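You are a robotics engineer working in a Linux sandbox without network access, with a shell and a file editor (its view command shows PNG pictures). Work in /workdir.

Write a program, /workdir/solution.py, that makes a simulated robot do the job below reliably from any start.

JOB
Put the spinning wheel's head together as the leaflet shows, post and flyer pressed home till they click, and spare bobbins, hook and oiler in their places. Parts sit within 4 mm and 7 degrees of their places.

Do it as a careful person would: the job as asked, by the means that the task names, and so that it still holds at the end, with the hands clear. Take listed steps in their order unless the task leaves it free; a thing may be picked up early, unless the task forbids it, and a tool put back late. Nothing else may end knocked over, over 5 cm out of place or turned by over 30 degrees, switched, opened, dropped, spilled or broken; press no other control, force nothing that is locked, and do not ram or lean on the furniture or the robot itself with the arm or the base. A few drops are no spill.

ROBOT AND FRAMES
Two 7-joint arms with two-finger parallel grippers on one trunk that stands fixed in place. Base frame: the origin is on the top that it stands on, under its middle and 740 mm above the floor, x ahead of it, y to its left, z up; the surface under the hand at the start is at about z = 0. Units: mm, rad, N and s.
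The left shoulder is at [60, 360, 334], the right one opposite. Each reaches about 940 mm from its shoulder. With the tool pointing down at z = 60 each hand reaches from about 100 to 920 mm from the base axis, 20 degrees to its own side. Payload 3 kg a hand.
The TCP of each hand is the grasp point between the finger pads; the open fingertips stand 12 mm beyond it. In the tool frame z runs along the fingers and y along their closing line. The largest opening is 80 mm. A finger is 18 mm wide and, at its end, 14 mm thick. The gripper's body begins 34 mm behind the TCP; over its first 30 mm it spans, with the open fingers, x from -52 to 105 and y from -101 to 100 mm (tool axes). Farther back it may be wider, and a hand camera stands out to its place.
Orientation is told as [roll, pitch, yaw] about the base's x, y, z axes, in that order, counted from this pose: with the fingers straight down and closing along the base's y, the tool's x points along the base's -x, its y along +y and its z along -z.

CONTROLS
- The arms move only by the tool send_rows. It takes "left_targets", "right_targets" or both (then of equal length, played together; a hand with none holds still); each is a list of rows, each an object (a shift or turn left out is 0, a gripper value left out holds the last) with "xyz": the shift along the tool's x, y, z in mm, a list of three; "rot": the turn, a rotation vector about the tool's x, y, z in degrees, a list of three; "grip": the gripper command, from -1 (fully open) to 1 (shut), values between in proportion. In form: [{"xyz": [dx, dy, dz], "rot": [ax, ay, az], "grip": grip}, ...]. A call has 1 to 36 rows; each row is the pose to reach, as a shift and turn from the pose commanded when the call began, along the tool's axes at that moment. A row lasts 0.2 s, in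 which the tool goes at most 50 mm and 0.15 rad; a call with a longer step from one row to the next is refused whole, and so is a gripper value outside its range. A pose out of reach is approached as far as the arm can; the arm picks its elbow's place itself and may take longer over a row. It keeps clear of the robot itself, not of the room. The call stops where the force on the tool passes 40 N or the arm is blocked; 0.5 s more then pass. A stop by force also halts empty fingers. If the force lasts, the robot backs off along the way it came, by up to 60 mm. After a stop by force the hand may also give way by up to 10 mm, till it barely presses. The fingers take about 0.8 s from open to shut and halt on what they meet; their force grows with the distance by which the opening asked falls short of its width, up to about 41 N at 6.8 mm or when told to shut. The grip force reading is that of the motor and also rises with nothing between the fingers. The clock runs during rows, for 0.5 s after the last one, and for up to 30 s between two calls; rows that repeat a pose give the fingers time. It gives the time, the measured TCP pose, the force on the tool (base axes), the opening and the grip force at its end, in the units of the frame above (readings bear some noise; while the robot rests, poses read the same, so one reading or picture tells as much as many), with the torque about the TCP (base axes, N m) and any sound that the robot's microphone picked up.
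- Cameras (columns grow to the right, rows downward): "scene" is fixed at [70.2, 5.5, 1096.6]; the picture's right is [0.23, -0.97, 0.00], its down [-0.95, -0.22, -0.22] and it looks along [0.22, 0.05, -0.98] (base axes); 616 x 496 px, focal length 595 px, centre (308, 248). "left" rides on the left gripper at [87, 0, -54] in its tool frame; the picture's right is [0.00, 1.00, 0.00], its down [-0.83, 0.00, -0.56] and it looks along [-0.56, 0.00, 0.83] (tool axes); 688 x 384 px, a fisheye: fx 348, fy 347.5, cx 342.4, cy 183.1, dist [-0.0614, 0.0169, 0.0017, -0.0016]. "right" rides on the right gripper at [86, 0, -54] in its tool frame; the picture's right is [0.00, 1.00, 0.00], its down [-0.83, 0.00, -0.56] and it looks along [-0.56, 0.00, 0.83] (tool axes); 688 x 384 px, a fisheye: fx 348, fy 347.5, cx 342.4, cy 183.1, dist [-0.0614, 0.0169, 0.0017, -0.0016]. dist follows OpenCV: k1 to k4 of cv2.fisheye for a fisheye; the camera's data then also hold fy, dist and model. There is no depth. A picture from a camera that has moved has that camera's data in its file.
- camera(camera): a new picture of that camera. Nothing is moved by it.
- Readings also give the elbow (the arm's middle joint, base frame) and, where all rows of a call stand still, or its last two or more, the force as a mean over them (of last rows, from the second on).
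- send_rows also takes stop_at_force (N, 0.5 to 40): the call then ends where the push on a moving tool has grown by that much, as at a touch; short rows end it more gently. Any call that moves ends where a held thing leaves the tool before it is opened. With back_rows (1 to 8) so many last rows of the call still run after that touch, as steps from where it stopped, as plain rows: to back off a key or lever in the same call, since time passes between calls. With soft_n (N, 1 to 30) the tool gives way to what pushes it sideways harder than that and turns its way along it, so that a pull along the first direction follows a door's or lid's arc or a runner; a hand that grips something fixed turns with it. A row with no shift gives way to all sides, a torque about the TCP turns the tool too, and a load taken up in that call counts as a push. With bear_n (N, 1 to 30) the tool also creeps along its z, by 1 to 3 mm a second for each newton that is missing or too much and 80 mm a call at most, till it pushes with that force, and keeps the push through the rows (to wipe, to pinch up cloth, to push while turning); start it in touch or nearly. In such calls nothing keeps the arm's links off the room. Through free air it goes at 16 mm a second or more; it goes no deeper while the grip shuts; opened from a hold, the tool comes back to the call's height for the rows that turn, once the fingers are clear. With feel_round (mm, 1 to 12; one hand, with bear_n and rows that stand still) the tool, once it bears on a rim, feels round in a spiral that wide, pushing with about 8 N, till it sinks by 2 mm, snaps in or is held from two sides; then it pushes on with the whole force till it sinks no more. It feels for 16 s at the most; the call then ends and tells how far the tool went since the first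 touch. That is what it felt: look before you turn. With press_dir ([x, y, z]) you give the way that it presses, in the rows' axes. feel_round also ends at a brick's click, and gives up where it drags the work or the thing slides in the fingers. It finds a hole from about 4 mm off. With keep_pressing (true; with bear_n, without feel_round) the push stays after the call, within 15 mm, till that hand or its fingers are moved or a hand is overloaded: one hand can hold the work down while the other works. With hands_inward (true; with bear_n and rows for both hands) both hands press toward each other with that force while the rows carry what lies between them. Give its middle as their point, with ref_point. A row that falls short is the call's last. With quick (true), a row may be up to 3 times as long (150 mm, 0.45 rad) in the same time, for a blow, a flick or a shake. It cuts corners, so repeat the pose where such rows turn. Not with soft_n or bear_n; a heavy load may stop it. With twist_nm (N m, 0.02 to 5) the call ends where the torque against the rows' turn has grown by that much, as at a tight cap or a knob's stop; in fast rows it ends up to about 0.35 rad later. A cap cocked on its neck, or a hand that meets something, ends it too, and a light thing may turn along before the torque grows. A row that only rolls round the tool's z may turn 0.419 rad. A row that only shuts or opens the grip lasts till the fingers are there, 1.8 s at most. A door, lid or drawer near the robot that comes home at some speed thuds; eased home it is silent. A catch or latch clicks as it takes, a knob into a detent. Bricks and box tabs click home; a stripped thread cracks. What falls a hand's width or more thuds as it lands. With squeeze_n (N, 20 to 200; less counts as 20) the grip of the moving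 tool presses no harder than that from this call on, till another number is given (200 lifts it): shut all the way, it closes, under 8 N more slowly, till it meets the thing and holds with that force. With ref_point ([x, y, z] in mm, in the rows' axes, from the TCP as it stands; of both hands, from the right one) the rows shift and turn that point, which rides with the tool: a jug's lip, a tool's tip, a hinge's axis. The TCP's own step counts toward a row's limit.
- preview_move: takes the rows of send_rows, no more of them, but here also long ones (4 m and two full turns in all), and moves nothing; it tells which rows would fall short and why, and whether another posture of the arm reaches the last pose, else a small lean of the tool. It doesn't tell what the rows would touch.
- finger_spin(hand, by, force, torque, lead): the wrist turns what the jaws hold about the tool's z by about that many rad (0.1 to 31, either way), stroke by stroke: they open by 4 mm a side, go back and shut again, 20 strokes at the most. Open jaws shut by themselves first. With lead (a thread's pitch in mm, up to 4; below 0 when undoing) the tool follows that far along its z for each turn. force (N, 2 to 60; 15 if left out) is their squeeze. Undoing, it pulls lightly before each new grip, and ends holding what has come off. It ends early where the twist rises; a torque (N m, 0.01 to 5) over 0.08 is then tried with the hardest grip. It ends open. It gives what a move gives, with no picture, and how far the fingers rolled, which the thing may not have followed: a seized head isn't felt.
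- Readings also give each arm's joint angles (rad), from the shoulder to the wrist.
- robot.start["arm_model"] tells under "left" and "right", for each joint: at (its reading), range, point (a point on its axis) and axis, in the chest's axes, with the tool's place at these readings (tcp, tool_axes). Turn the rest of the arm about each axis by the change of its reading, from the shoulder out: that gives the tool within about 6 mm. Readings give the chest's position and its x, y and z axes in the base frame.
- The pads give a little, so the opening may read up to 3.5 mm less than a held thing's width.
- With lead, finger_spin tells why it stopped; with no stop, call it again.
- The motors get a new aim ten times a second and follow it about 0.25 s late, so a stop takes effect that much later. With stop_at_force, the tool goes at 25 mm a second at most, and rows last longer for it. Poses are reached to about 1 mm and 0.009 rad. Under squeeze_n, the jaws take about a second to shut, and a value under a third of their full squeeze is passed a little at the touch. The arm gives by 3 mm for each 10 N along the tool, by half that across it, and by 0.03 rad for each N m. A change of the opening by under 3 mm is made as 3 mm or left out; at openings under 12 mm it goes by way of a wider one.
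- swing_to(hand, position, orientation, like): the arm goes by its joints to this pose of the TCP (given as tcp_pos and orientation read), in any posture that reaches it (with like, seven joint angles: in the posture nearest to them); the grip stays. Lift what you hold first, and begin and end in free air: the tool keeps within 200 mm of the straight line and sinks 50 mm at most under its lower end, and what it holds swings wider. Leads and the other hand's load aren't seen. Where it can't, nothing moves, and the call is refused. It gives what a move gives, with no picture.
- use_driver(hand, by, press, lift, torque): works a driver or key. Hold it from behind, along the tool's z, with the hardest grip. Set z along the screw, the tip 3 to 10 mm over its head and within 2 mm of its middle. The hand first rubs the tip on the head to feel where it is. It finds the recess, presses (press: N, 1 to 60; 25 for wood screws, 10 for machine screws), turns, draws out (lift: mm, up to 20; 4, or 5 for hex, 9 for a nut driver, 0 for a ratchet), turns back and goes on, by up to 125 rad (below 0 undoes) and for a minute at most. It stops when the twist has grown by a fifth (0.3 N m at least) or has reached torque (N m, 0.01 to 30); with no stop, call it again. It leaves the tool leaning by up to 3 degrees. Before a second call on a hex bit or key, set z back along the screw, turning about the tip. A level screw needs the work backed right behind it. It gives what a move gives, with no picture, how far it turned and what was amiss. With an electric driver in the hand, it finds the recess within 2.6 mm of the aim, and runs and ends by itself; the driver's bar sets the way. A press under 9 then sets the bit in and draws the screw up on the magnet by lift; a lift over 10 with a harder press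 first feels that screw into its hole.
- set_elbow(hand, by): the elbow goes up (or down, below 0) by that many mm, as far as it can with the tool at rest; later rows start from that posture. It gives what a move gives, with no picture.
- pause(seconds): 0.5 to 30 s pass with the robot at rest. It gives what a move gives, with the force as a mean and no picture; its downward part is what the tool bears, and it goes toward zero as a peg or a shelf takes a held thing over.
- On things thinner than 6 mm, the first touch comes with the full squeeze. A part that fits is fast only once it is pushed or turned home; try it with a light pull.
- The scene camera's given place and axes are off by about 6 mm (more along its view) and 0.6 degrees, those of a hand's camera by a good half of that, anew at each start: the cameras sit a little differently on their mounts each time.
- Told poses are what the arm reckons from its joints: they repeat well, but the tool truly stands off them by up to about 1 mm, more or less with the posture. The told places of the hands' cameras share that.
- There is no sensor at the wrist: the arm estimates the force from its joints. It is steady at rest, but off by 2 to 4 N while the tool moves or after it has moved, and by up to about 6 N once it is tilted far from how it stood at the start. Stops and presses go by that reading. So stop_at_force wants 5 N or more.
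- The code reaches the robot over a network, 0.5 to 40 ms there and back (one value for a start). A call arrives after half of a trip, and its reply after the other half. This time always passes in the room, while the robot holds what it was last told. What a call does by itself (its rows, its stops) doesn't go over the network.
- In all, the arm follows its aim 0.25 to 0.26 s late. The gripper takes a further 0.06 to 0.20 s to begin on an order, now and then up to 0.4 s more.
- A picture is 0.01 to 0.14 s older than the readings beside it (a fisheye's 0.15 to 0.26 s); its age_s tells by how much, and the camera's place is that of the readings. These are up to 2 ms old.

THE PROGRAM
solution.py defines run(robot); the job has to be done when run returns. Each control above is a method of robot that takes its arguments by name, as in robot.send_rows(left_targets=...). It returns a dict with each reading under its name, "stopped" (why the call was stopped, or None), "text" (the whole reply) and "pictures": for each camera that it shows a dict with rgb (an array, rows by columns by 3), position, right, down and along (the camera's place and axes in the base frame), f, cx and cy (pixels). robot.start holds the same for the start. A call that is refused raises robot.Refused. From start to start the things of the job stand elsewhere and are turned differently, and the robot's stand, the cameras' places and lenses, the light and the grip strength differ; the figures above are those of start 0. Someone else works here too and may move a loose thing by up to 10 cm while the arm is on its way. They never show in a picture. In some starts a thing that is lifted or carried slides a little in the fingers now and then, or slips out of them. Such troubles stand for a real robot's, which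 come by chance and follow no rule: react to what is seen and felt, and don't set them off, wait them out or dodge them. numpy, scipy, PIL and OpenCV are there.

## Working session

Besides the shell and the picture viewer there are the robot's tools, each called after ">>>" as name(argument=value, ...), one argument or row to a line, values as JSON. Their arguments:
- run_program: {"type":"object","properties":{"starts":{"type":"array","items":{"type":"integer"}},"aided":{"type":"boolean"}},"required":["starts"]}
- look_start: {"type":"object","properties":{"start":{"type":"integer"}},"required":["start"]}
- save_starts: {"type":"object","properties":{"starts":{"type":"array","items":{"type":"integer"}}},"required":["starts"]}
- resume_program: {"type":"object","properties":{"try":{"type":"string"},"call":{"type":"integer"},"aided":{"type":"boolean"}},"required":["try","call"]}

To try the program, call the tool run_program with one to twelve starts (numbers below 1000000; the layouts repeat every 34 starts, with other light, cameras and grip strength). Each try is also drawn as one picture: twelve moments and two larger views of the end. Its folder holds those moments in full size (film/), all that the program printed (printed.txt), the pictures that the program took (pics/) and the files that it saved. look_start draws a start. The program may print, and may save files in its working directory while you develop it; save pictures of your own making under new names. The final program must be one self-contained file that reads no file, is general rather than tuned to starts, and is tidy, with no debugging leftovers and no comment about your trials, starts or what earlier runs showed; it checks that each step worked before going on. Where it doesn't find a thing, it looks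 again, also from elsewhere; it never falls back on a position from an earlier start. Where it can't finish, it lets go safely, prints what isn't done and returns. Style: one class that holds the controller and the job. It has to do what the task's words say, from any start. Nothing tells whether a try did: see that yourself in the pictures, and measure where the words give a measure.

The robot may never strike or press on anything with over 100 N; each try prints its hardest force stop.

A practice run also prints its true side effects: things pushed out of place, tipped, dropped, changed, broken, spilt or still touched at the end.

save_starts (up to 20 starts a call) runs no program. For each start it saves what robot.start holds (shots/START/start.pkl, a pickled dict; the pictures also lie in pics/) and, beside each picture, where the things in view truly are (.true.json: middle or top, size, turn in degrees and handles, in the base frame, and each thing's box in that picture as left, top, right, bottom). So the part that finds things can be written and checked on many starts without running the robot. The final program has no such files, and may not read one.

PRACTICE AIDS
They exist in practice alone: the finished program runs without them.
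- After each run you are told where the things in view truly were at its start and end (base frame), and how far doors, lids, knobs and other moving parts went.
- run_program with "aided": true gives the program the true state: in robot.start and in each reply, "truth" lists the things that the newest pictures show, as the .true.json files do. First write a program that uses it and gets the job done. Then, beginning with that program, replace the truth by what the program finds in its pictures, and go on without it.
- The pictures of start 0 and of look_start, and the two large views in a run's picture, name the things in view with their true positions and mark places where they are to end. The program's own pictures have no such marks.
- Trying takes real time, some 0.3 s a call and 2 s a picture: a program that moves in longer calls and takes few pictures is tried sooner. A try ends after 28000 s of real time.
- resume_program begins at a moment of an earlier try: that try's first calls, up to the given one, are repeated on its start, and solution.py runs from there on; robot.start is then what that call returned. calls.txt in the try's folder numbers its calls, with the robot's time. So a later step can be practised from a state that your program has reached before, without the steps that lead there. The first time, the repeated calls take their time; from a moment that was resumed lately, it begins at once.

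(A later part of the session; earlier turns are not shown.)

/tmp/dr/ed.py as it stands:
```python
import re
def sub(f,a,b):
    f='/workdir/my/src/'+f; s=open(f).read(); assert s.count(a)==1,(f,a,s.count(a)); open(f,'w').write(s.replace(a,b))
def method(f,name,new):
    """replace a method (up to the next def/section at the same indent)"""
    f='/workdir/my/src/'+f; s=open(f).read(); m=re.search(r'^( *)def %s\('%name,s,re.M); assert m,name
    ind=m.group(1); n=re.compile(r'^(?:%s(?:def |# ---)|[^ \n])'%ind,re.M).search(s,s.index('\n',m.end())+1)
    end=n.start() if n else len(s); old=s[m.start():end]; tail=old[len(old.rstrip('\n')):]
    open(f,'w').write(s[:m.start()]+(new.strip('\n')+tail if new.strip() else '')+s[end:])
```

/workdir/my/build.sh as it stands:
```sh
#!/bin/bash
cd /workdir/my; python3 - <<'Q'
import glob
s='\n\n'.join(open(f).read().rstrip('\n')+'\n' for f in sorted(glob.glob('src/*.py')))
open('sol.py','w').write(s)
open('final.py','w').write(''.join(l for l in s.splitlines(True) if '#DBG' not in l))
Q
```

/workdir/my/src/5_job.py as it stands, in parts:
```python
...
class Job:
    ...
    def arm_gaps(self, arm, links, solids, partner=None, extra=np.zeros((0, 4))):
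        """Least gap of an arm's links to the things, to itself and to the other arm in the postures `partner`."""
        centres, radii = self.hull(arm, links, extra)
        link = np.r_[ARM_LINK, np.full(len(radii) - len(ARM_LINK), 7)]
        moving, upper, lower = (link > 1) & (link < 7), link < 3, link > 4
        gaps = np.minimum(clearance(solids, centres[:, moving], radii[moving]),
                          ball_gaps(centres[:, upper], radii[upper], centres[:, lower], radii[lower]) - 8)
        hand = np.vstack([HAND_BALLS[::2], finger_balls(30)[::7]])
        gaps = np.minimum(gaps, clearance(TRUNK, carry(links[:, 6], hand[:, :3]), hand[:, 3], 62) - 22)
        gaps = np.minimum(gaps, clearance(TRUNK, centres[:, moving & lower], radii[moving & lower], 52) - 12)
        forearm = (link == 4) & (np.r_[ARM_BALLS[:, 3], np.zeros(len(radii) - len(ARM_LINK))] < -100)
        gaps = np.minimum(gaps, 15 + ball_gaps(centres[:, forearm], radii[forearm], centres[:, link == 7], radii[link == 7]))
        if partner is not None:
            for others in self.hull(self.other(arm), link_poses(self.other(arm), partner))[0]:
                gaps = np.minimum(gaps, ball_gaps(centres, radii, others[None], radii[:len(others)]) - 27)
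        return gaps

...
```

```bash
cd /workdir/my; cat src/8_do.py; cat log.py
```

```text
    # ------------------------------------------------------------ taking and setting down

    def refit(self, name, views):
        """Match the base or a board anew; it counts as shifted only if that matches better."""
        pose, model = levelled(self.at[name]), self.model_of(name)
        still, shifted = (sought(self.group(name), model, pose, (far, far, 0.2, 0.05, 0.05, far / 2.5), pose) for far in (0.6, 5))
        self.fit([still], views, (3.5, 2, 1.5))
        self.fit([shifted], views, (16, 10, 6, 3.5, 2, 1.5))
        item = shifted if shifted.support > 1.12 * still.support + 0.04 and shifted.count > 60 else still
        if item.count > 60 and item.support < SEEN:
            return False
        self.move(name, item.pose)
        return True

    def track_base(self, views):
        """Match the base anew; if it is no longer about where it was, look for it."""
        if not self.refit('base', views):
            self.draw_back()
            self.locate('base')
            raise Setback('the base had moved')

    def match_held(self, arm, views, sideways):
        """The best match of a held part; only a view from the side shows how it has slid or turned between the fingers."""
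        slide, lean = (3, 4) if sideways else (1.2, 1.2)
        sag, items = -unit(arm.tool[2, :3] * (1, 0, 1)), []
        for slid, turned in product((0, 5, 10), (0, 4, -4, 9, -9, 16, -16, 25, -25)):
            pose = shift(*slid * sag) @ turn(Y, turned) @ arm.grip
            items.append(sought([arm.load], MODELS[arm.load], pose, (slide, 0.4, slide, 0.5, lean, 0.5), np.eye(4), arm.hand))
            self.fit(items[-1:], views, (10, 6, 3.5, 2, 1.5))
            if not sideways or items[0].evidence > 0.65:
                break
        return max(items, key=lambda item: item.evidence * (1.1 if item is items[0] else 1))

    def watch(self, arm):
        """Views from a hand, and from the other one if it stands by."""
        other = self.other(arm)
        return [self.snap(each.hand) for each in ((arm, other) if other.watching or other.way_out else (arm,))]

    def take_aim(self, arm):
        """Match a held part and the base about its way in, each against the other; tell whether the part matched well."""
        name, views = arm.load, self.watch(arm)
        self.track_base(views)
        match, parts, pairs = self.match_held(arm, views, self.other(arm).watching), GOES_ON.get(name, []), []
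        for offset in [(0, 0), *2.2 * ANY_ROLL[::4, :2, 0]]:
            pose = levelled(self.at['base']) @ shift(*offset)
            base = sought(['base', *parts], self.model_of('base', parts), pose, (2, 2, 0.6, 0.1, 0.1, 0.3), pose @ shift(*mouth(name)))
            base.focus = mouth(name)
            pairs.append((copy(match), base))
            self.fit(pairs[-1], views, (6, 4, 3, 2, 1.5))
        held, base = max(pairs, key=lambda pair: (pair[0].evidence + pair[1].evidence) * (1.05 if pair is pairs[0] else 1))
        if base.support > SEEN:
            self.move('base', base.pose)
        if held.support > SEEN:
            arm.grip = held.pose
        slip = untwist(arm.grip @ arm.hold.pose)
        if np.linalg.norm(slip[:3]) > 7 or np.degrees(np.linalg.norm(slip[3:])) > 8:
            arm.hold = arm.hold._replace(pose=inverse(arm.grip))
            raise Setback(f'the {name} has shifted in the fingers')
        return held.support > 1.3 * SEEN

    def recheck(self, name, view):
        """Match a part anew from close by; if it is not there, look for its board or for itself."""
        board, before = self.on.get(name, (None,))[0], self.at[name]
        if not board or self.refit(board, [view]):
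            item = sought([name], MODELS[name], self.at[name], (3, 3, 0.5, 0.7, 0.7, 3), shift(*spot(self.at[name])))
            self.fit([item], [view], (4, 2.5, 1.5) if board else (9, 6, 3.5, 2, 1.5))
            if item.support > SEEN:
                self.at[name] = item.pose
            if item.evidence > SEEN:
                return
        if board:
            self.locate(board)
        if not board or np.linalg.norm(spot(self.at[name]) - spot(before)) < 4:
            self.locate(name)
        raise Setback(f'the {name} had moved')

    def take(self, arm, name, hold):
        path, before = self.reach(self.pick_stations(arm, name, hold), width=opening(hold)).path, self.at[name]
        self.recheck(name, self.snap(arm.hand))
        path = self.at[name] @ inverse(before) @ path
        arm.aim, arm.way_out = arm.tool, [path[0]]
        self.send(arm, path[1:3])
        arm.aim = arm.tool
        self.send(arm, [path[3]], stop_at_force=10)
        miss = spot(inverse(arm.tool) @ path[3])
        if np.linalg.norm(miss) > 3:
            self.give_up_grip(arm, name, f'the fingers met something beside the {name}')
        self.jaws(arm, 0, squeeze_n=PARTS[name].squeeze)
        if not -4 < arm.width - hold.width < (2 if hold.askew is None else 14):
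            self.jaws(arm, opening(hold))
            self.give_up_grip(arm, name, f'the fingers did not close on the {name}')
        miss = spot(inverse(arm.tool) @ path[3])
        arm.load, arm.hold, arm.grip = name, hold._replace(askew=None), shift(miss[0], 0, miss[2]) @ inverse(hold.pose)
        self.on.pop(name, None)
        self.forget(name)
        arm.way_out = [path[4]]
        self.withdraw(arm)
        if arm.width > hold.width + 2:
            self.jaws(arm, 0, squeeze_n=PARTS[name].squeeze)
        if arm.width > hold.width + 2:
            self.send(arm, [path[3]], stop_at_force=8)
            self.let_go(arm, 25)
            self.give_up_grip(arm, name, f'the {name} sat askew in the fingers')

    def give_up_grip(self, arm, name, reason):
        """Draw back from a part that the fingers missed, and see how it lies now."""
        self.withdraw(arm)
        if name not in self.on:
            self.locate(name)
        raise Setback(reason)

    def withdraw(self, arm):
        way, arm.way_out = arm.way_out, []
        if way and self.send(arm, way):
            raise Setback(f'the {arm.hand} hand was stopped as it drew back')

    def let_go(self, arm, clear):
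        name, arm.load = arm.load, None
        self.jaws(arm, min(arm.hold.width + clear, 80))
        self.at[name] = arm.tool @ arm.grip
        arm.way_out = [arm.aim @ shift(z=-50)]

    def set_down(self, arm, pose, fall):
        """Put what a hand holds down in a pose, from which it may fall a little."""
        name, self.at[arm.load] = arm.load, pose
        stations = list(islice(self.pick_stations(arm, name, arm.hold), 4))
        self.forget(name)
        path = self.reach(station._replace(path=station.path[[4, 3]], joints=station.joints[[4, 3]]) for station in stations).path
        arm.way_out = [path[0]]
        self.send(arm, [shift(z=14) @ path[1]])
        self.send(arm, [shift(z=-1.5) @ path[1]], step=2, stop_at_force=6)
        self.let_go(arm, 14)
        self.at[name] = shift(z=-fall) @ path[1] @ inverse(arm.hold.pose)
        self.withdraw(arm)
        self.recheck(name, self.snap(arm.hand))

    def drag(self, name, handle, holds, pose):
        """Grip a thing by a handle and draw it to another pose without lifting it."""
        change, ways = pose @ inverse(self.at[name]), []
        for hold in holds:
            tools = self.at[handle] @ PARTS[handle].turns @ hold.pose
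            paths = np.stack([tools @ shift(z=-55), tools @ shift(z=-20), tools], 1)
            for arm in self.arms.values():
                balls, others = self.tool_balls(opening(hold)), self.obstacles(self.group(name))
                for station in islice(self.stations(arm, paths, self.tilt_costs(tools), balls, self.obstacles(), 0.3), 3):
                    onward = change @ station.path[::-1]
                    way = follow(arm, station.joints[-1], onward)
                    if way is not None and self.at_ease(arm, way, others, RESTING):
                        ways.append(station._replace(index=hold))
        station = self.reach(sorted(ways, key=lambda station: station.cost), width=opening(holds[0]))
        arm, before = station.arm, self.at['base']
        self.track_base([self.snap(arm.hand)])
        path = self.at['base'] @ inverse(before) @ station.path
        arm.aim, arm.way_out = arm.tool, [path[0]]
        if self.send(arm, path[1:], stop_at_force=12):
            raise Setback(f'the fingers met something beside the {handle}')
        self.jaws(arm, 0, squeeze_n=200)
        gripped = arm.width > station.index.width - 4
        if gripped:
            self.send(arm, [pose @ inverse(self.at[name]) @ path[2]], step=6, stop_at_force=20)
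            self.move(name, arm.tool @ inverse(path[2]) @ self.at[name])
        self.jaws(arm, opening(station.index))
        arm.way_out = [arm.aim @ shift(z=-55)]
        self.withdraw(arm)
        if not gripped:
            raise Setback(f'the fingers did not close on the {handle}')

    def move_aside(self, name, grasps, wanted, fall=0, clear_of=None):
        """Set a part down elsewhere, taking it first unless it is in a hand."""
        arm, hold, pose = self.detour(name, grasps, wanted, fall, clear_of)
        if not arm.load:
            self.take(arm, name, hold)
        self.set_down(arm, pose, fall)

    def make_way(self, name, grasps):
        """Change something so that a part can be brought to its place: move a part in the way, the part itself or the base."""
        def clear_away(other, fall=0):
            self.move_aside(other, self.grasps(other), list(self.fitting_grasps(other)), fall, spot(self.at[name]))

        def shift_base(grasps):
            if 'post' not in self.group('base'):
                raise NoPlan(f'no hand can bring the {name} to its place')
            self.drag('base', 'post', POST_HANDLES, self.better_base(name, grasps))

        wanted = list(self.fitting_grasps(name))
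        if not wanted:
            return shift_base(None)
        blockers = [(other, freed) for other, freed in self.blockers(name) if len(freed) > len(grasps)]
        remedies = [partial(clear_away, other) for other, freed in blockers if any(self.placings(name, freed))]
        remedies += [partial(self.move_aside, name, grasps, wanted)] + [partial(clear_away, other) for other, _ in blockers]
        remedies += [partial(self.move_aside, name, grasps, wanted, FALLS[1])] + [partial(shift_base, grasps)] * bool(grasps)
        remedies += [partial(self.move_aside, name, grasps, [], fall) for fall in FALLS]
        self.first_that_works(remedies, f'no hand can take the {name}')

    def first_that_works(self, steps, complaint):
        for step in steps:
            with suppress(NoPlan):
                return step()
        raise NoPlan(complaint)

    def lay_aside(self, arm):
        """Set down what a hand holds, if possible so that it can be taken anew for its place."""
        if arm.load:
            steps = [partial(self.move_aside, arm.load, [(0, arm, arm.hold)], wanted, fall)
                     for fall in FALLS for wanted in (list(self.fitting_grasps(arm.load)), [])]
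            self.first_that_works(steps, f'there is nowhere to set the {arm.load} down')

    def fetch(self, name):
        """Get a part into a hand in such a way that it can be put in its place."""
        for _ in range(4):
            grasps = self.grasps(name)
            for hold, station in islice(self.placings(name, grasps), 1):
                self.take(station.arm, name, hold)
                return station.arm
            self.make_way(name, grasps)
        raise Setback(f'there is no way to bring the {name} to its place')

    # ------------------------------------------------------------ putting in place

    def back_spindle(self, stations, beside):
        """Push the spindle home with shut fingertips and leave them there."""
        station = self.reach(stations, beside, 0)
        arm = station.arm
        arm.way_out = [station.path[1], station.path[0]]
        self.send(arm, [station.path[1]])
        self.send(arm, [station.path[-1]], step=6)
        self.on['spindle'] = 'base', PLACES['spindle']
        self.move('base', self.at['base'])

    def observe(self, station):
        """Bring the other hand to where it sees a held part and its way in from the side, if it can get there."""
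        arm, other = station.arm, self.other(station.arm)
        part, goal, heights = arm.tool @ arm.grip, spot(self.at['base'], mouth(arm.load)), fill(MODELS[arm.load].solids)[:, 2]
        points = np.vstack([carry(part, np.linspace(heights.min() * Z, heights.max() * Z, 6)),
                            np.linspace(spot(part, PARTS[arm.load].tip * Z), goal, 5)[:-1]])
        side = arm.tool[:3, 1] * np.sign(arm.tool[:3, 1] @ (other.shoulder - goal)) + 0.6 * Z
        for distance in (210, 350):
            with suppress(Setback):
                self.reach(self.viewpoints([other], points, distance, facing=side, partner=station.joints[[0, 4, 6]], beside=arm), True)
                other.watching = True
                return

    def sight(self, station, wary):
        """Take aim; when wary, or when the part does not look as it should, with the other hand watching."""
        arm, other = station.arm, self.other(station.arm)
        if wary or not self.take_aim(arm):
            if not other.watching and not other.way_out:
                self.observe(station)
            self.take_aim(arm)

    def enter(self, arm, roll, offsets):
        """Feel a held part's tip into its hole or onto its pin; give the pose in which it will be home, or None."""
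        name, entry = arm.load, PARTS[arm.load].entry
        for offset in offsets:
            goal = self.place_of(name) @ roll @ shift(*offset)
            before, within = (goal @ short_of(name, mm) @ inverse(arm.grip) for mm in (entry + 4, entry - 8))
            if not self.send(arm, [before], stop_at_force=12):
                self.send(arm, [within], step=2, stop_at_force=7)
            went = np.linalg.norm(spot(arm.tool) - spot(within)) < 3
            if went and name in ON_AXLE:
                place = self.place_of(name)
                self.track_base(self.watch(arm))
                went = abs(spot(inverse(place) @ self.place_of(name))[2]) < 3
            if went:
                return goal
            self.send(arm, [before])
        return None

    def press_home(self, arm, way, most, backer=None):
        """Push on in short steps until the part clicks; a hand that backs it pushes back."""
        for _ in range(16):
            if self.clicked or -arm.force @ way > most or self.send(arm, [shift(*1.5 * way) @ arm.aim]):
                break
            if backer and not self.clicked and -arm.force @ way > 4:
                self.send(backer, [shift(*-way) @ backer.aim])
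        if not self.clicked:
            raise Setback(f'the {arm.load} did not click')

    def ease_off(self, arm, way):
        """Take the push off a part."""
        for _ in range(3):
            if -arm.force @ way > 4:
                self.send(arm, [shift(*0.3 * (arm.force @ way) * way) @ arm.aim])
< truncated lines 284-286 >
...e spindle if it is to go on that."""
        name, self.other(arm).watching = arm.load, False
        station = self.reach(station for _, station in self.placings(name, [(0, arm, arm.hold)]))
        if name not in THREADED or self.setbacks:
            self.sight(station, self.setbacks or name in ('post', 'spindle'))
        if name in THREADED:
            try:
                self.back_spindle(self.backings(station), True)
            except NoPlan:
                if name == 'flyer':
                    self.park(arm)
                    self.back_spindle(self.backings(station), True)
                    self.reach([station], beside=True)
            self.take_aim(arm)
        return station

    def find_way_in(self, arm, station):
        """Go by sight, then by feel, until the tip of a held part is in; give the pose in which the part will be home."""
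        name = arm.load
        for attempt, offsets in enumerate(PROBES):
            if attempt:
                self.sight(station, True)
            if name in ON_AXLE and not self.other(arm).way_out:
                offsets = self.random.permutation(offsets)[:1]
            arm.aim, arm.way_out = arm.tool, [station.path[0]]
            goal = self.enter(arm, PARTS[name].turns[station.index], offsets)
            if goal is not None:
                return goal
        raise Setback(f'the {name} did not find its way in')

    def put(self, arm):
        """Bring the part in a hand to its place and let it go there."""
        name, hold, other = arm.load, arm.hold, self.other(arm)
        station = self.line_up(arm)
        self.clicked = False
        goal = self.find_way_in(arm, station)
        way, on_axle = -short_of(name, 1)[2, 3] * goal[:3, 2], name in ON_AXLE
        end = goal @ short_of(name, hold.early) @ inverse(arm.grip)
        self.send(arm, [end if hold.early or on_axle else shift(*2 * way) @ end], step=4, stop_at_force=9)
        if name == 'post':
            self.press_home(arm, way, 34)
        elif name == 'flyer':
            self.press_home(arm, way, 28, other)
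            self.send(arm, [shift(*1.5 * way) @ end])
        elif (spot(end) - spot(arm.tool)) @ way > 4:
            raise Setback(f'the {name} stuck on its way in')
        self.withdraw(other)
        if not on_axle:
            self.ease_off(arm, way)
        self.let_go(arm, 8)
        self.withdraw(arm)
        for part in THREADED[:THREADED.index(name)] if name in THREADED else ():
            if spot(inverse(PLACES[part]) @ self.on[part][1])[2] > hold.early:
                self.on[part] = 'base', PLACES[part] @ short_of(part, hold.early)
        self.on[name] = 'base', PLACES[name] @ short_of(name, hold.early * on_axle)
        self.move('base', self.at['base'])

    def in_place(self, name, view):
        """Whether a view shows a part in its place."""
        if not self.refit('base', [view]):
            return False
        item = sought([name], MODELS[name], self.at[name], (0.5, 0.5, 3, 1, 1, 0.1), self.at[name])
        self.fit([item], [view], (5, 3, 2, 1.5))
        return item.support > SEEN and abs(spot(inverse(self.at[name]) @ item.pose)[2]) < 4

    def confirm(self, name, arm):
        """Make sure that a part is where it was put, looking again from elsewhere if need be."""
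        views = [self.snap(arm.hand)]
        for _ in range(2):
            if self.in_place(name, views[-1]):
                return
            with suppress(Setback):
                views.append(self.look(self.points_of(name), 200, views, without=[name]))
        if not self.in_place(name, views[-1]):
            self.locate('base')
            self.locate(name)
            if not self.has_arrived(name):
                raise Setback(f'the {name} did not stay in its place')

    def has_arrived(self, name):
        """Whether a part that was looked for is in its place, or so far along the axle that it can be pushed home."""
        off = inverse(self.place_of(name)) @ self.at[name]
        short = short_of(name, 1)[2, 3] * off[2, 3]
        allowed = PARTS[name].entry - 12 if name in ON_AXLE else 4
        if np.hypot(*off[:2, 3]) < 4 and angle(off[:3, 2], Z) < 7 and -4 < short < allowed:
            if self.clicked or name not in ('post', 'flyer'):
                self.on[name] = 'base', PLACES[name] @ short_of(name, max(short, 0) * (name in ON_AXLE))
        return name in self.group('base')

    def assemble(self, name):
        """Put a part in its place, going on from whatever a setback has left."""
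        for arm in self.arms.values():
            if arm.load and (arm.load != name or not any(self.placings(name, [(0, arm, arm.hold)]))):
                self.lay_aside(arm)
            elif self.setbacks % 3 == 2:
                with suppress(NoPlan):
                    self.lay_aside(arm)
        holders = {arm.load: arm for arm in self.arms.values()}
        for part in PARTS:
            if part not in self.at and part not in holders:
                self.locate(part)
        if name in holders or not self.has_arrived(name):
            arm = holders.get(name) or self.fetch(name)
            self.put(arm)
            self.confirm(name, arm)

    def seat_spindle(self):
        """If the spindle stands out, push it home by its whorl, or else draw it home by its tip."""
        if spot(inverse(PLACES['spindle']) @ self.on['spindle'][1])[2] < -1:
            try:
                self.back_spindle(merge(*(self.whorl_stations(arm) for arm in self.arms.values()), key=lambda s: s.cost), False)
                self.draw_back()
            except NoPlan:
                self.drag('spindle', 'spindle', SHAFT_HANDLES, self.place_of('spindle'))
                self.on['spindle'] = 'base', PLACES['spindle']

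    # ------------------------------------------------------------ the whole job

    def draw_back(self):
        for arm in self.arms.values():
            with suppress(Setback):
                self.withdraw(arm)

    def see_to(self, name):
        """Put one part in its place; after a setback try again."""
        for self.setbacks in range(9):
            try:
                if name not in self.group('base'):
                    self.assemble(name)
                if 'spindle' in self.group('base'):
                    self.seat_spindle()
                return
            except (Setback, self.robot.Refused) as trouble:
                print(f'Setback with the {name}: {trouble}.')
                self.draw_back()
        raise Setback(f'the {name} could not be put in its place')

    def work(self):
        try:
            self.survey()
            self.first_base = self.at['base']
            for name in PARTS:
                self.see_to(name)
        except (Setback, self.robot.Refused) as trouble:
            print(f'Stopped: {trouble}.')
        for step, arm in product((self.withdraw, self.lay_aside, self.make_room), self.arms.values()):
            with suppress(Setback, self.robot.Refused):
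                step(arm)
        missing = [name for name in PARTS if name not in self.group('base')]
        print('Not done: ' + ', '.join(missing) + '.' if missing else 'The head is put together.')


def run(robot):
    Job(robot).work()
"""dev subclass with step logging"""
from devjob import *
import functools, traceback
TRUE={'base':'spinning head base','post':'bearing post','spindle':'whorl spindle','washer':'leather washer','empty bobbin':'empty bobbin','flyer':'wooden flyer','knob':'tension knob','inner pin':'steel bobbin pin','outer pin':'steel bobbin pin','red bobbin':'red wool bobbin','green bobbin':'green wool bobbin','oiler':'yellow oiler','hook':'blue threading hook','spindle board':'spindle parts board','bobbin board':'bobbin board'}
MID={'base':15,'post':52.5,'spindle':61,'flyer':-20,'knob':2,'hook':54,'oiler':40,'spindle board':25,'bobbin board':18}
def f1(v): return '('+' '.join('%.1f'%x for x in np.ravel(v))+')'
def d6(T): return f1(untwist(T)*(1,1,1,57.3,57.3,57.3))
class Log(Dev):
    def __init__(s,robot):
        s.dbg_found=[]; s.depth=0; s.truth={}; s.calls=0
        s.out=open('log.txt','w') if type(robot).__name__!='Fake' else sys.stdout
        import sol
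        def tell(*a):
            s.say('>>>',*a)
            if s.out is not sys.stdout: print('%.0f'%s.reply.get('clock',0),*a,flush=True)
        sol.print=tell
        super().__init__(robot)
    def say(s,*a):
        print('%5.0f #%d v%d'%(s.reply.get('clock',0),sum(v[0] for v in s.robot.t.values()),len(s.views)-1),' '*s.depth,*a,flush=True,file=s.out)
    def snap(s,camera):
        n=len(s.robot.truths); v=super().snap(camera); v.truth=s.robot.truths[-1] if len(s.robot.truths)>n else []; v.on=dict(s.on); v.keep_out=list(s.keep_out); return v
    def err(s,name,T=None):
        """belief minus truth from the last views"""
        T=s.at.get(name) if T is None else T
        if T is None: return ''
        p=spot(T,(0,0,MID.get(name,0)))
        for v in s.views[::-1][:3]:
            c=[t for t in v.truth if t['name']==TRUE[name]]
            if c:
                t=min(c,key=lambda t:np.linalg.norm(p-t['centre']))
                return 'err%s tilt %d'%(f1(p-t['centre']),t['tilt'])+(' dyaw %.1f'%((np.degrees(np.arctan2(T[1,0],T[0,0]))-t['yaw']+180)%360-180) if name not in PARTS else '')
        return ''
    def note(s,reply):
        if reply.get('stopped') or reply.get('heard'):
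            s.reply=reply; s.say('   !',str(reply.get('stopped'))[:150],reply.get('heard') or '','F',f1(reply['left_wrist_force']),f1(reply['right_wrist_force']))
        super().note(reply)
    def fit(s,items,views,*a,**k):
        old=[i.pose for i in items]; super().fit(items,views,*a,**k)
        s.its+=items
        if not s.quiet:
            for i,o in zip(items,old): s.say('fit',i.names[0],d6(inverse(i.axes)@i.pose@inverse(o)@i.axes),'sup %.2f n %d'%(i.support,i.count),s.err(i.names[0],s.arms[i.hand].tool@i.pose if i.hand else i.pose))
    quiet=False; its=[]
    def refit(s,name,views):
        s.quiet=True; s.its=[]; o=s.at[name]
        try: r=super().refit(name,views)
        finally: s.quiet=s.aiming
        if s.aiming and r and s.at[name] is s.its[0].pose: return r
        s.say('refit',name,r,*['%s sup %.2f n %d%s'%(f1((untwist(i.pose@inverse(o)@shift(*spot(o)))-np.r_[spot(o),0,0,0])[[0,1,5]]*(1,1,57.3)),i.support,i.count,'*'*(i.pose is s.at[name])) for i in s.its],s.err(name)); return r
    def find(s,name,views,*a):
        s.quiet=True; t=time.process_time()
        try: r=super().find(name,views,*a)
        finally: s.quiet=False
        s.say('find',name,len(views),*(['%.2f'%r[0].rating,'raised'*int(r[0].raised),f1(spot(r[0].pose)),s.err(name,r[0].pose)] if r else []),' '.join('%.2f'%i.rating for i in r[1:4]),'%.0fs'%(time.process_time()-t)); return r
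    def take(s,arm,name,hold):
        s.tag=name; s.say('TAKE',name,arm.hand,'hold',[h.pose is hold.pose for h in PARTS[name].holds].index(True),hold.askew is not None,f1(hold.pose[:3,3]),f1(hold.pose[:3,2]),hold.width,hold.early)
        super().take(arm,name,hold); s.say('took w %.1f'%arm.width,d6(arm.grip@hold.pose))
    def enter(s,arm,roll,offsets):
        r=super().enter(arm,roll,offsets); s.say('enter',len(offsets),r is not None,'F',f1(arm.force)); return r
    def let_go(s,arm,clear):
        name=arm.load; s.say('let go',name,'F',f1(arm.force),'w %.1f'%arm.width,'rel',f1(spot(inverse(s.place_of(name))@arm.tool@arm.grip))); super().let_go(arm,clear)
    def take_aim(s,arm):
        g=arm.grip; b=s.at['base']; name=arm.load; s.quiet=True; s.its=[]; r=None; s.aiming=True
        try: r=super().take_aim(arm); return r
        finally:
            s.quiet=s.aiming=False; I=s.its[-14:]
            if len(I)==14 and arm.load:
                k=max(range(7),key=lambda k:(I[2*k].evidence+I[2*k+1].evidence)*(1 if k else 1.05))
                s.say('aim',name,r,'W'*s.other(arm).watching,'grip',d6(arm.grip@inverse(g)),'sup %.2f n %d'%(I[2*k].support,I[2*k].count),'base',k,f1(spot(s.at['base'],mouth(name))-spot(b,mouth(name))),'sup %.2f n %d'%(I[2*k+1].support,I[2*k+1].count),s.err(name,arm.tool@arm.grip),s.err('base'))
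    aiming=False
    def in_place(s,name,views):
        r=super().in_place(name,views); s.say('in_place',name,r); return r
    def score(s):
        if not s.robot.truths: return
        n=len(s.views); s.setbacks=0; s.snap('scene')
        with suppress(Setback): s.look(s.points_of('base')+60*Z,330,without=s.group('base'))
        T=[t for v in s.views[n:] for t in v.truth]; b=[t for t in T if t['name']==TRUE['base']][0]
        B=shift(*b['centre'][:2])@turn(Z,b['yaw']); out=[]
        for name in PARTS:
            c=[t for t in T if t['name']==TRUE[name]]
            if not c: out.append(name+' unseen'); continue
            p=spot(PLACES[name],(0,0,MID.get(name,0))); t=min(c,key=lambda t:np.linalg.norm(spot(inverse(B),t['centre'])-p)); e=spot(inverse(B),t['centre'])-p
            tilt=min(t['tilt']%90,-t['tilt']%90)
            if np.linalg.norm(e)>2.5 or tilt>3: out.append('%s %s tilt %d'%(name,f1(e),t['tilt']))
        print('SCORE',out,'base moved %.0f'%np.linalg.norm(spot(B)-spot(s.first_base)),'t %.0f'%s.reply['clock'])
    def work(s):
        try: super().work(); s.score()
        except Exception: traceback.print_exc(file=sys.stdout)
        finally: s.save()
def traced(name):
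    def f(s,*a,**k):
        s.say(name.upper(),*[getattr(x,'hand',x) if not isinstance(x,np.ndarray) else f1(spot(x) if x.shape==(4,4) else x) for x in a if isinstance(x,(str,SimpleNamespace,np.ndarray))]); s.depth+=1
        try: return getattr(super(Log,s),name)(*a,**k)
        finally: s.depth-=1
    setattr(Log,name,f)
for n in ('locate','put','set_down','drag','back_spindle','observe','press_home','see_to','better_base','detour','make_way','lay_aside'): traced(n)
class Drop(Log):
    """lets parts fall while they are carried"""
    def __init__(s,robot,names=None):
        super().__init__(robot); import os,re
        m=re.search(r'start(\d+)',os.getcwd()); h=int(m.group(1)) if m else int(robot.start['pictures']['scene']['rgb'][::7,::7].sum())
        s.rng=np.random.default_rng(h); s.drops=names or list(PARTS)[h%4::4]; s.count=None; print('drops',s.drops,'cwd',os.getcwd()[-20:])
    def put(s,arm):
        if arm.load in s.drops: s.drops.remove(arm.load); s.count=int(s.rng.integers(0,3))
        try: super().put(arm)
        finally: s.count=None
    def drop(s,arm):
        s.count=None; s.say('DROP',arm.load,f1(spot(arm.tool)))
        s.robot.send_rows(**{arm.hand+'_targets':[{'grip':-1}]*2}); s.jaws(arm,0)
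    def travel(s,arm,way):
        if s.count is not None and arm.load and way:
            for k,goal in enumerate(way):
                if k==min(s.count,len(way)-1):
                    super().travel(arm,[arm.joints+(goal-arm.joints)*s.rng.uniform(.2,1)]); s.drop(arm)
                super().travel(arm,[goal])
        else: super().travel(arm,way)
```

```bash
cd /workdir/my; export OMP_NUM_THREADS=1 OPENBLAS_NUM_THREADS=1; python3 - <<'Q'
from ed import *
sub('5_job.py',"""hand[:, 3], 62) - 22)""","""hand[:, 3], 62) - max(22 - 7 * self.setbacks, 0))""")
Q
./build.sh; cat dry.py; timeout 500 python3 dry.py 15 v 2>&1 | tail -40
```

```text
"""dry run of the planning and the steps on the kinematic fake: dry.py n,n [v]"""
from log import *
from fake import Fake
import f1 as F
class Dry(Log):
    def __init__(s,n):
        f=Fake(n); s.n=n; super().__init__(f); f.job=s
    def say(s,*a):
        if V or a[0]=='>>>': print('%4.0f'%time.process_time(),len(s.robot.r.log),*a,flush=True)
    def snap(s,camera):
        s.robot.r.log.append(('snap',)); return SimpleNamespace(camera=camera,told=s.arms[camera].tool@CAMERA_MOUNT,tools={h:a.tool for h,a in s.arms.items()})
    def fit(s,items,views,*a,**k):
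        for i in items: i.support,i.count,i.evidence=.8,200,.8
    def survey(s):
        w=F.world(s.n); s.at,s.keep_out,s.top=w.at,w.keep_out,w.top; s.on={p:(b,T) for b,seats in SEATS.items() for p,T in seats.items()}
    def locate(s,name,views=()): s.at[name]=shift(300,560,18)
    def skip_to(s,name):
        s.survey(); s.first_base=s.at['base']
        for a in s.arms.values(): s.robot.r.put(a.hand,RESTING)
        s.note(s.robot.r.r)
        for n in list(PARTS)[:list(PARTS).index(name)]: s.on[n]='base',PLACES[n]
        s.move('base',s.at['base'])
    def take(s,arm,name,hold): s.w=hold.width-.5; super().take(arm,name,hold)
    def jaws(s,arm,width,**k): super().jaws(arm,s.w if 'squeeze_n' in k else width)
    def drag(s,name,handle,holds,pose): s.w=holds[0].width-.5; super().drag(name,handle,holds,pose)
    def press_home(s,*a): pass
    def take_aim(s,arm): s.watch(arm); s.say('aim',s.other(arm).watching); return True
    def save(s): pass
if __name__=='__main__':
    V=len(sys.argv)>2
    for n in map(int,sys.argv[1].split(',')):
        t=time.process_time(); print('==',n); j=Dry(n); j.work(); L=[l[0] for l in j.robot.r.log]
        print('   ',n,{k:L.count(k) for k in set(L)},'cpu %.0f'%(time.process_time()-t),flush=True)
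  63 252 took w 51.5 (-0.1 0.0 -0.1 0.0 0.0 0.0)
  63 252 PUT left
  63 256 aim False
  63 258 enter 1 True F (0.0 0.0 0.0)
  63 259 let go red bobbin F (0.0 0.0 0.0) w 51.5 rel (0.0 -0.0 -2.0)
  63 262 refit base True 
  63 262 in_place red bobbin True
  63 262 SEE_TO green bobbin
  66 262 TAKE green bobbin left hold 1 False (0.8 0.0 41.9) (-0.3 0.0 -1.0) 52 0.0
  66 265 refit bobbin board True 
  66 269 took w 51.5 (-0.0 0.0 -0.1 0.0 0.0 0.0)
  66 269 PUT left
  66 272 aim False
  66 274 enter 1 True F (0.0 0.0 0.0)
  66 275 let go green bobbin F (0.0 0.0 0.0) w 51.5 rel (0.0 -0.0 -2.0)
  66 278 refit base True 
  66 278 in_place green bobbin True
  66 278 SEE_TO oiler
  67 278 TAKE oiler left hold 1 False (0.0 0.0 50.0) (-0.3 0.0 -1.0) 24 4
  67 288 took w 23.5 (-0.0 0.0 0.0 0.0 0.0 0.0)
  67 288 PUT left
  67 294 aim False
  67 296 enter 1 True F (0.0 0.0 0.0)
  67 297 let go oiler F (0.0 0.0 0.0) w 23.5 rel (0.0 -0.0 4.0)
  67 300 refit base True 
  67 300 in_place oiler True
  67 300 SEE_TO hook
  69 300 TAKE hook left hold 2 False (0.0 0.0 46.0) (-0.8 0.0 -0.6) 14 4
  69 305 refit spindle board True 
  69 309 took w 13.5 (-0.2 0.0 0.1 0.0 0.0 0.0)
  69 309 PUT left
  69 313 aim False
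  69 315 enter 1 True F (0.0 0.0 0.0)
  69 316 let go hook F (0.0 0.0 0.0) w 13.5 rel (0.0 -0.0 4.0)
  69 319 refit base True 
  69 319 in_place hook True
  69 319 LAY_ASIDE left
  69 319 LAY_ASIDE right
  69 322 >>> The head is put together.
    15 {'rows': 149, 'swing': 121, 'snap': 52} cpu 68
```

>>> run_program(
  starts=[117,123,130,109],
  aided=true,
)

```text
start 117: the program ran to its end; ended at 894 s after 443 calls; force stops 0; side effects: none; picture: runs/027_start117/film.png
truly, at the start (base frame, mm): spinning head base middle [296.0, 109.0, 15.0], turned -178.0 degrees; whorl spindle middle [248.0, 465.0, 47.0], turned -2.0 degrees; leather washer middle [141.0, -95.0, 25.0], turned -157.0 degrees; empty bobbin middle [181.0, -184.0, 46.0], turned -157.0 degrees; tension knob middle [388.0, 307.0, 20.0], turned -32.0 degrees; blue threading hook middle [303.0, 552.0, 61.0], turned -80.0 degrees; yellow oiler middle [509.0, 406.0, 40.0], turned 106.0 degrees; steel bobbin pin middle [404.0, 418.0, 65.0], turned -80.0 degrees; red wool bobbin middle [266.0, -210.0, 63.0], turned -67.0 degrees; steel bobbin pin middle [391.0, 492.0, 65.0], turned -80.0 degrees; green wool bobbin middle [335.0, -180.0, 63.0], turned -67.0 degrees; bearing post middle [196.0, 261.0, 18.0], turned 55.0 degrees; wooden flyer middle [246.0, -101.0, 38.0], turned 110.0 degrees; spinning head leaflet middle [573.0, 124.0, 133.0], turned -88.0 degrees; spindle parts board middle [314.0, 478.0, 25.0], turned -80.0 degrees; bobbin board middle [236.0, -146.0, 18.0], turned -67.0 degrees
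truly, at the end (base frame, mm): spinning head base middle [279.0, 96.0, 15.0], turned -158.0 degrees; whorl spindle middle [281.0, 140.0, 124.0], turned 107.0 degrees; empty bobbin middle [258.0, 130.0, 123.0], turned 112.0 degrees; tension knob middle [319.0, 156.0, 160.0], turned -39.0 degrees; blue threading hook middle [351.0, 77.0, 61.0], turned -124.0 degrees; yellow oiler middle [402.0, 98.0, 46.0], turned 6.0 degrees; steel bobbin pin middle [198.0, 14.0, 65.0], turned -127.0 degrees; red wool bobbin middle [273.0, 44.0, 73.0], turned -145.0 degrees; steel bobbin pin middle [273.0, 45.0, 65.0], turned -128.0 degrees; green wool bobbin middle [198.0, 13.0, 73.0], turned -157.0 degrees; bearing post middle [319.0, 156.0, 82.0], turned -158.0 degrees; wooden flyer middle [234.0, 121.0, 123.0], turned 19.0 degrees; spinning head leaflet middle [573.0, 124.0, 133.0], turned -88.0 degrees; steel bell bracket middle [259.0, -950.0, 39.0], turned -90.0 degrees; bobbin board middle [235.0, -146.0, 18.0], turned -66.0 degrees; blue chime base middle [314.0, -750.0, 19.0], turned -90.0 degrees
184 Setback with the post: no hand can take the post.
REFUSED left [-0.913, -0.367, -0.443, 2.871, -2.539, -0.506, -3.068] [-0.769, -0.287, 0.269, 2.587, -1.21, 0.411, -1.208] [-0.019, -0.473, -1.189, 2.053, -0.475, 1.388, -0.815] [494. 492. 491. 489. 488. 487. 486.] [40. 40. 40. 40. 40. 40. 40.]
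  refused half
  refused half
888 The head is put together.
SCORE ['washer (1.5 -0.7 -2.0) tilt 91', 'empty bobbin (1.2 0.6 -3.0) tilt 89', 'flyer (0.4 -0.0 -3.0) tilt 91'] base moved 21 t 894
real 1958 cpu 270 {'swing_to': (169, 782), 'camera': (79, 151), 'send_rows': (195, 682)}

start 123: the program ran to its end; ended at 435 s after 106 calls; force stops 0; side effects: none; picture: runs/027_start123/film.png
truly, at the start (base frame, mm): spinning head base middle [229.0, 105.0, 15.0], turned 1.0 degrees; whorl spindle middle [248.0, 328.0, 47.0], turned -11.0 degrees; leather washer middle [244.0, -175.0, 25.0], turned 172.0 degrees; empty bobbin middle [232.0, -272.0, 46.0], turned 172.0 degrees; tension knob middle [451.0, 82.0, 20.0], turned 87.0 degrees; blue threading hook middle [316.0, 406.0, 61.0], turned -88.0 degrees; yellow oiler middle [278.0, 505.0, 40.0], turned 35.0 degrees; steel bobbin pin middle [395.0, 258.0, 65.0], turned -88.0 degrees; red wool bobbin middle [292.0, -338.0, 63.0], turned -98.0 degrees; steel bobbin pin middle [393.0, 333.0, 65.0], turned -88.0 degrees; green wool bobbin middle [366.0, -348.0, 63.0], turned -98.0 degrees; bearing post middle [212.0, 489.0, 18.0], turned -8.0 degrees; wooden flyer middle [331.0, -235.0, 38.0], turned 79.0 degrees; spinning head leaflet middle [598.0, 12.0, 133.0], turned -85.0 degrees; spindle parts board middle [315.0, 331.0, 25.0], turned -88.0 degrees
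truly, at the end (base frame, mm): spinning head base middle [229.0, 105.0, 15.0], turned 1.0 degrees; whorl spindle middle [248.0, 328.0, 47.0], turned -11.0 degrees; leather washer middle [244.0, -175.0, 25.0], turned 172.0 degrees; empty bobbin middle [232.0, -272.0, 46.0], turned 172.0 degrees; tension knob middle [451.0, 82.0, 20.0], turned 87.0 degrees; blue threading hook middle [316.0, 406.0, 61.0], turned -88.0 degrees; yellow oiler middle [278.0, 505.0, 40.0], turned 35.0 degrees; steel bobbin pin middle [395.0, 258.0, 65.0], turned -88.0 degrees; red wool bobbin middle [292.0, -338.0, 63.0], turned -98.0 degrees; steel bobbin pin middle [393.0, 333.0, 65.0], turned -88.0 degrees; green wool bobbin middle [366.0, -348.0, 63.0], turned -98.0 degrees; bearing post middle [212.0, 489.0, 18.0], turned -8.0 degrees; wooden flyer middle [331.0, -235.0, 38.0], turned 79.0 degrees; spindle parts board middle [315.0, 331.0, 25.0], turned -88.0 degrees; spinning head leaflet middle [598.0, 12.0, 133.0], turned -85.0 degrees; blue chime base middle [314.0, -850.0, 19.0], turned -90.0 degrees
397 Stopped: the oiler is not to be found.
429 Not done: post, spindle, washer, empty bobbin, flyer, knob, inner pin, outer pin, red bobbin, green bobbin, oiler, hook.
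Traceback (most recent call last):
  File "/workdir/my/log.py", line 86, in work
    try: super().work(); s.score()
                         ~~~~~~~^^
  File "/workdir/my/log.py", line 84, in score
    print('SCORE',out,'base moved %.0f'%np.linalg.norm(spot(B)-spot(s.first_base)),'t %.0f'%s.reply['clock'])
                                                               ~~~~^^^^^^^^^^^^^^
  File "/workdir/my/sol.py", line 63, in spot
    return T[..., :3, :3] @ np.asarray(point, float) + T[..., :3, 3]
           ~^^^^^^^^^^^^^
TypeError: 'NoneType' object is not subscriptable
real 1001 cpu 277 {'swing_to': (59, 549), 'camera': (47, 98)}

start 130: the program ran to its end; ended at 890 s after 460 calls; force stops 0; side effects: none; picture: runs/027_start130/film.png
truly, at the start (base frame, mm): spinning head base middle [313.0, 240.0, 15.0], turned -18.0 degrees; whorl spindle middle [203.0, 530.0, 47.0], turned -12.0 degrees; leather washer middle [251.0, 7.0, 25.0], turned -180.0 degrees; empty bobbin middle [253.0, -90.0, 46.0], turned -180.0 degrees; tension knob middle [357.0, 701.0, 20.0], turned -39.0 degrees; blue threading hook middle [272.0, 607.0, 61.0], turned -90.0 degrees; yellow oiler middle [309.0, 737.0, 40.0], turned 152.0 degrees; steel bobbin pin middle [348.0, 457.0, 65.0], turned -90.0 degrees; red wool bobbin middle [322.0, -147.0, 63.0], turned -90.0 degrees; steel bobbin pin middle [348.0, 532.0, 65.0], turned -90.0 degrees; green wool bobbin middle [397.0, -147.0, 63.0], turned -90.0 degrees; bearing post middle [191.0, 725.0, 18.0], turned 155.0 degrees; wooden flyer middle [346.0, -40.0, 38.0], turned 87.0 degrees; spinning head leaflet middle [607.0, 335.0, 133.0], turned -90.0 degrees; spindle parts board middle [270.0, 532.0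, 25.0], turned -90.0 degrees; bobbin board middle [319.0, -77.0, 18.0], turned -90.0 degrees
truly, at the end (base frame, mm): spinning head base middle [353.0, 239.0, 15.0], turned -7.0 degrees; whorl spindle middle [330.0, 201.0, 124.0], turned 83.0 degrees; empty bobbin middle [355.0, 198.0, 123.0], turned 86.0 degrees; tension knob middle [289.0, 206.0, 160.0], turned -75.0 degrees; blue threading hook middle [299.0, 290.0, 61.0], turned -21.0 degrees; yellow oiler middle [244.0, 297.0, 46.0], turned 26.0 degrees; steel bobbin pin middle [462.0, 270.0, 65.0], turned -37.0 degrees; red wool bobbin middle [384.0, 281.0, 73.0], turned -66.0 degrees; steel bobbin pin middle [384.0, 281.0, 65.0], turned -97.0 degrees; green wool bobbin middle [462.0, 270.0, 73.0], turned -142.0 degrees; bearing post middle [289.0, 206.0, 82.0], turned -7.0 degrees; wooden flyer middle [379.0, 195.0, 123.0], turned -166.0 degrees; spinning head leaflet middle [607.0, 335.0, 133.0], turned -90.0 degrees; steel bell bracket middle [259.0, -850.0, 39.0], turned -90.0 degrees; brass vane wheel middle [374.0, -970.0, 65.0], turned -90.0 degrees; spindle parts board middle [270.0, 532.0, 25.0], turned -90.0 degrees
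REFUSED left [-0.325, -0.831, -0.667, 2.934, 2.269, -0.504, -1.922] [-0.119, -0.397, -0.293, 2.824, 1.708, 0.274, -1.328] [-0.028, -0.475, -1.183, 2.056, -0.476, 1.386, -0.82] [468. 467. 467. 466. 465. 465. 465.] [30. 40. 40. 40. 40. 40. 40.]
REFUSED left [0.267, 0.157, 0.393, 2.178, 0.297, 2.061, -2.857] [0.68, -0.064, 0.519, 2.618, -0.221, 1.864, 1.349] [-0.026, -0.476, -1.185, 2.054, -0.478, 1.388, -0.813] [301. 309. 265. 230. 209. 202. 206.] [40. 40. 40. 40. 40. 40. 40.]
REFUSED left [-0.279, -0.922, -0.215, 2.447, -0.454, 0.763, -0.702] [0.358, -1.601, 0.309, 2.746, -1.27, 0.583, -0.012] [0.578, 0.728, 0.394, 1.569, -0.044, 1.025, -2.101] [234. 240. 247. 239. 216. 202. 199.] [40. 40. 40. 40. 40. 40. 40.]
  refused half
  refused half
REFUSED left [1.421, -1.045, 0.459, 2.812, -2.196, 1.276, 0.066] [0.515, -1.281, 1.229, 2.793, -2.37, 0.182, 0.549] [0.578, 0.728, 0.394, 1.571, -0.044, 1.025, -2.101] [169. 164. 150. 133. 124. 137. 160.] [  4. -20. -39. -39. -35. -24.  -3.]
  refused half
REFUSED left [0.059, -1.178, 0.99, 2.747, -2.751, -0.52, -2.63] [0.11, -1.31, 1.789, 2.871, -2.64, -0.529, -2.311] [0.578, 0.728, 0.394, 1.569, -0.044, 1.025, -2.101] [ 77.  97. 118. 139. 158. 173. 183.] [32. 25. 21. 21. 20. 17.  7.]
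  refused half
  refused half
REFUSED left [0.281, -1.487, 0.965, 2.656, -2.798, -0.515, -2.443] [0.123, -1.308, 1.789, 2.878, -2.64, -0.527, -2.311] [0.66, 0.696, 0.291, 1.63, -0.253, 0.855, -1.958] [ 91.  87.  93. 102. 117. 139. 157.] [37. 26. 22. 22. 27. 19.  5.]
  refused half
  refused half
884 The head is put together.
SCORE ['empty bobbin (1.5 -0.5 -3.0) tilt 91', 'flyer (-0.8 -0.5 -3.0) tilt 91'] base moved 40 t 890
real 1842 cpu 255 {'swing_to': (199, 781), 'camera': (75, 136), 'send_rows': (186, 591)}

start 109: the program ran to its end; ended at 794 s after 382 calls; force stops 0; side effects: none; picture: runs/027_start109/film.png
truly, at the start (base frame, mm): spinning head base middle [288.0, -52.0, 15.0], turned -111.0 degrees; whorl spindle middle [264.0, 244.0, 47.0], turned -12.0 degrees; leather washer middle [245.0, -308.0, 25.0], turned -167.0 degrees; empty bobbin middle [268.0, -403.0, 46.0], turned -167.0 degrees; tension knob middle [506.0, 210.0, 20.0], turned 104.0 degrees; blue threading hook middle [334.0, 320.0, 61.0], turned -90.0 degrees; yellow oiler middle [82.0, 143.0, 40.0], turned -169.0 degrees; steel bobbin pin middle [409.0, 170.0, 65.0], turned -90.0 degrees; red wool bobbin middle [347.0, -444.0, 63.0], turned -77.0 degrees; steel bobbin pin middle [409.0, 245.0, 65.0], turned -90.0 degrees; green wool bobbin middle [420.0, -427.0, 63.0], turned -77.0 degrees; bearing post middle [312.0, 426.0, 18.0], turned -8.0 degrees; wooden flyer middle [348.0, -334.0, 38.0], turned 102.0 degrees; spinning head leaflet middle [622.0, -57.0, 133.0], turned -90.0 degrees; bobbin board middle [329.0, -376.0, 18.0], turned -77.0 degrees; spindle parts board middle [331.0, 245.0, 25.0], turned -90.0 degrees
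truly, at the end (base frame, mm): spinning head base middle [287.0, -52.0, 15.0], turned -111.0 degrees; whorl spindle middle [256.0, -22.0, 124.0], turned -21.0 degrees; empty bobbin middle [247.0, -47.0, 123.0], turned 157.0 degrees; tension knob middle [271.0, 18.0, 160.0], turned 143.0 degrees; blue threading hook middle [351.0, -12.0, 61.0], turned -51.0 degrees; yellow oiler middle [371.0, 39.0, 46.0], turned -10.0 degrees; steel bobbin pin middle [292.0, -166.0, 65.0], turned -6.0 degrees; red wool bobbin middle [321.0, -92.0, 73.0], turned 99.0 degrees; steel bobbin pin middle [321.0, -91.0, 65.0], turned -50.0 degrees; green wool bobbin middle [292.0, -167.0, 73.0], turned 100.0 degrees; bearing post middle [271.0, 18.0, 82.0], turned -111.0 degrees; wooden flyer middle [239.0, -69.0, 123.0], turned 71.0 degrees; spinning head leaflet middle [622.0, -57.0, 133.0], turned -90.0 degrees; bobbin board middle [329.0, -376.0, 18.0], turned -77.0 degrees; spindle parts board middle [331.0, 245.0, 25.0], turned -90.0 degrees
REFUSED left [0.204, -0.661, -0.421, 2.943, 2.69, -0.271, -2.766] [0.449, -0.287, -0.133, 2.63, 1.561, 0.483, -1.949] [-0.016, -0.473, -1.194, 2.049, -0.476, 1.391, -0.817] [466. 466. 467. 468. 469. 470. 472.] [21. 40. 40. 40. 40. 40. 40.]
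788 The head is put together.
SCORE ['washer (4.2 0.8 -2.0) tilt 91', 'empty bobbin (4.2 0.9 -3.0) tilt 89', 'flyer (1.1 1.3 -3.0) tilt 91'] base moved 0 t 794
real 1679 cpu 246 {'swing_to': (149, 701), 'camera': (72, 134), 'send_rows': (161, 524)}
```

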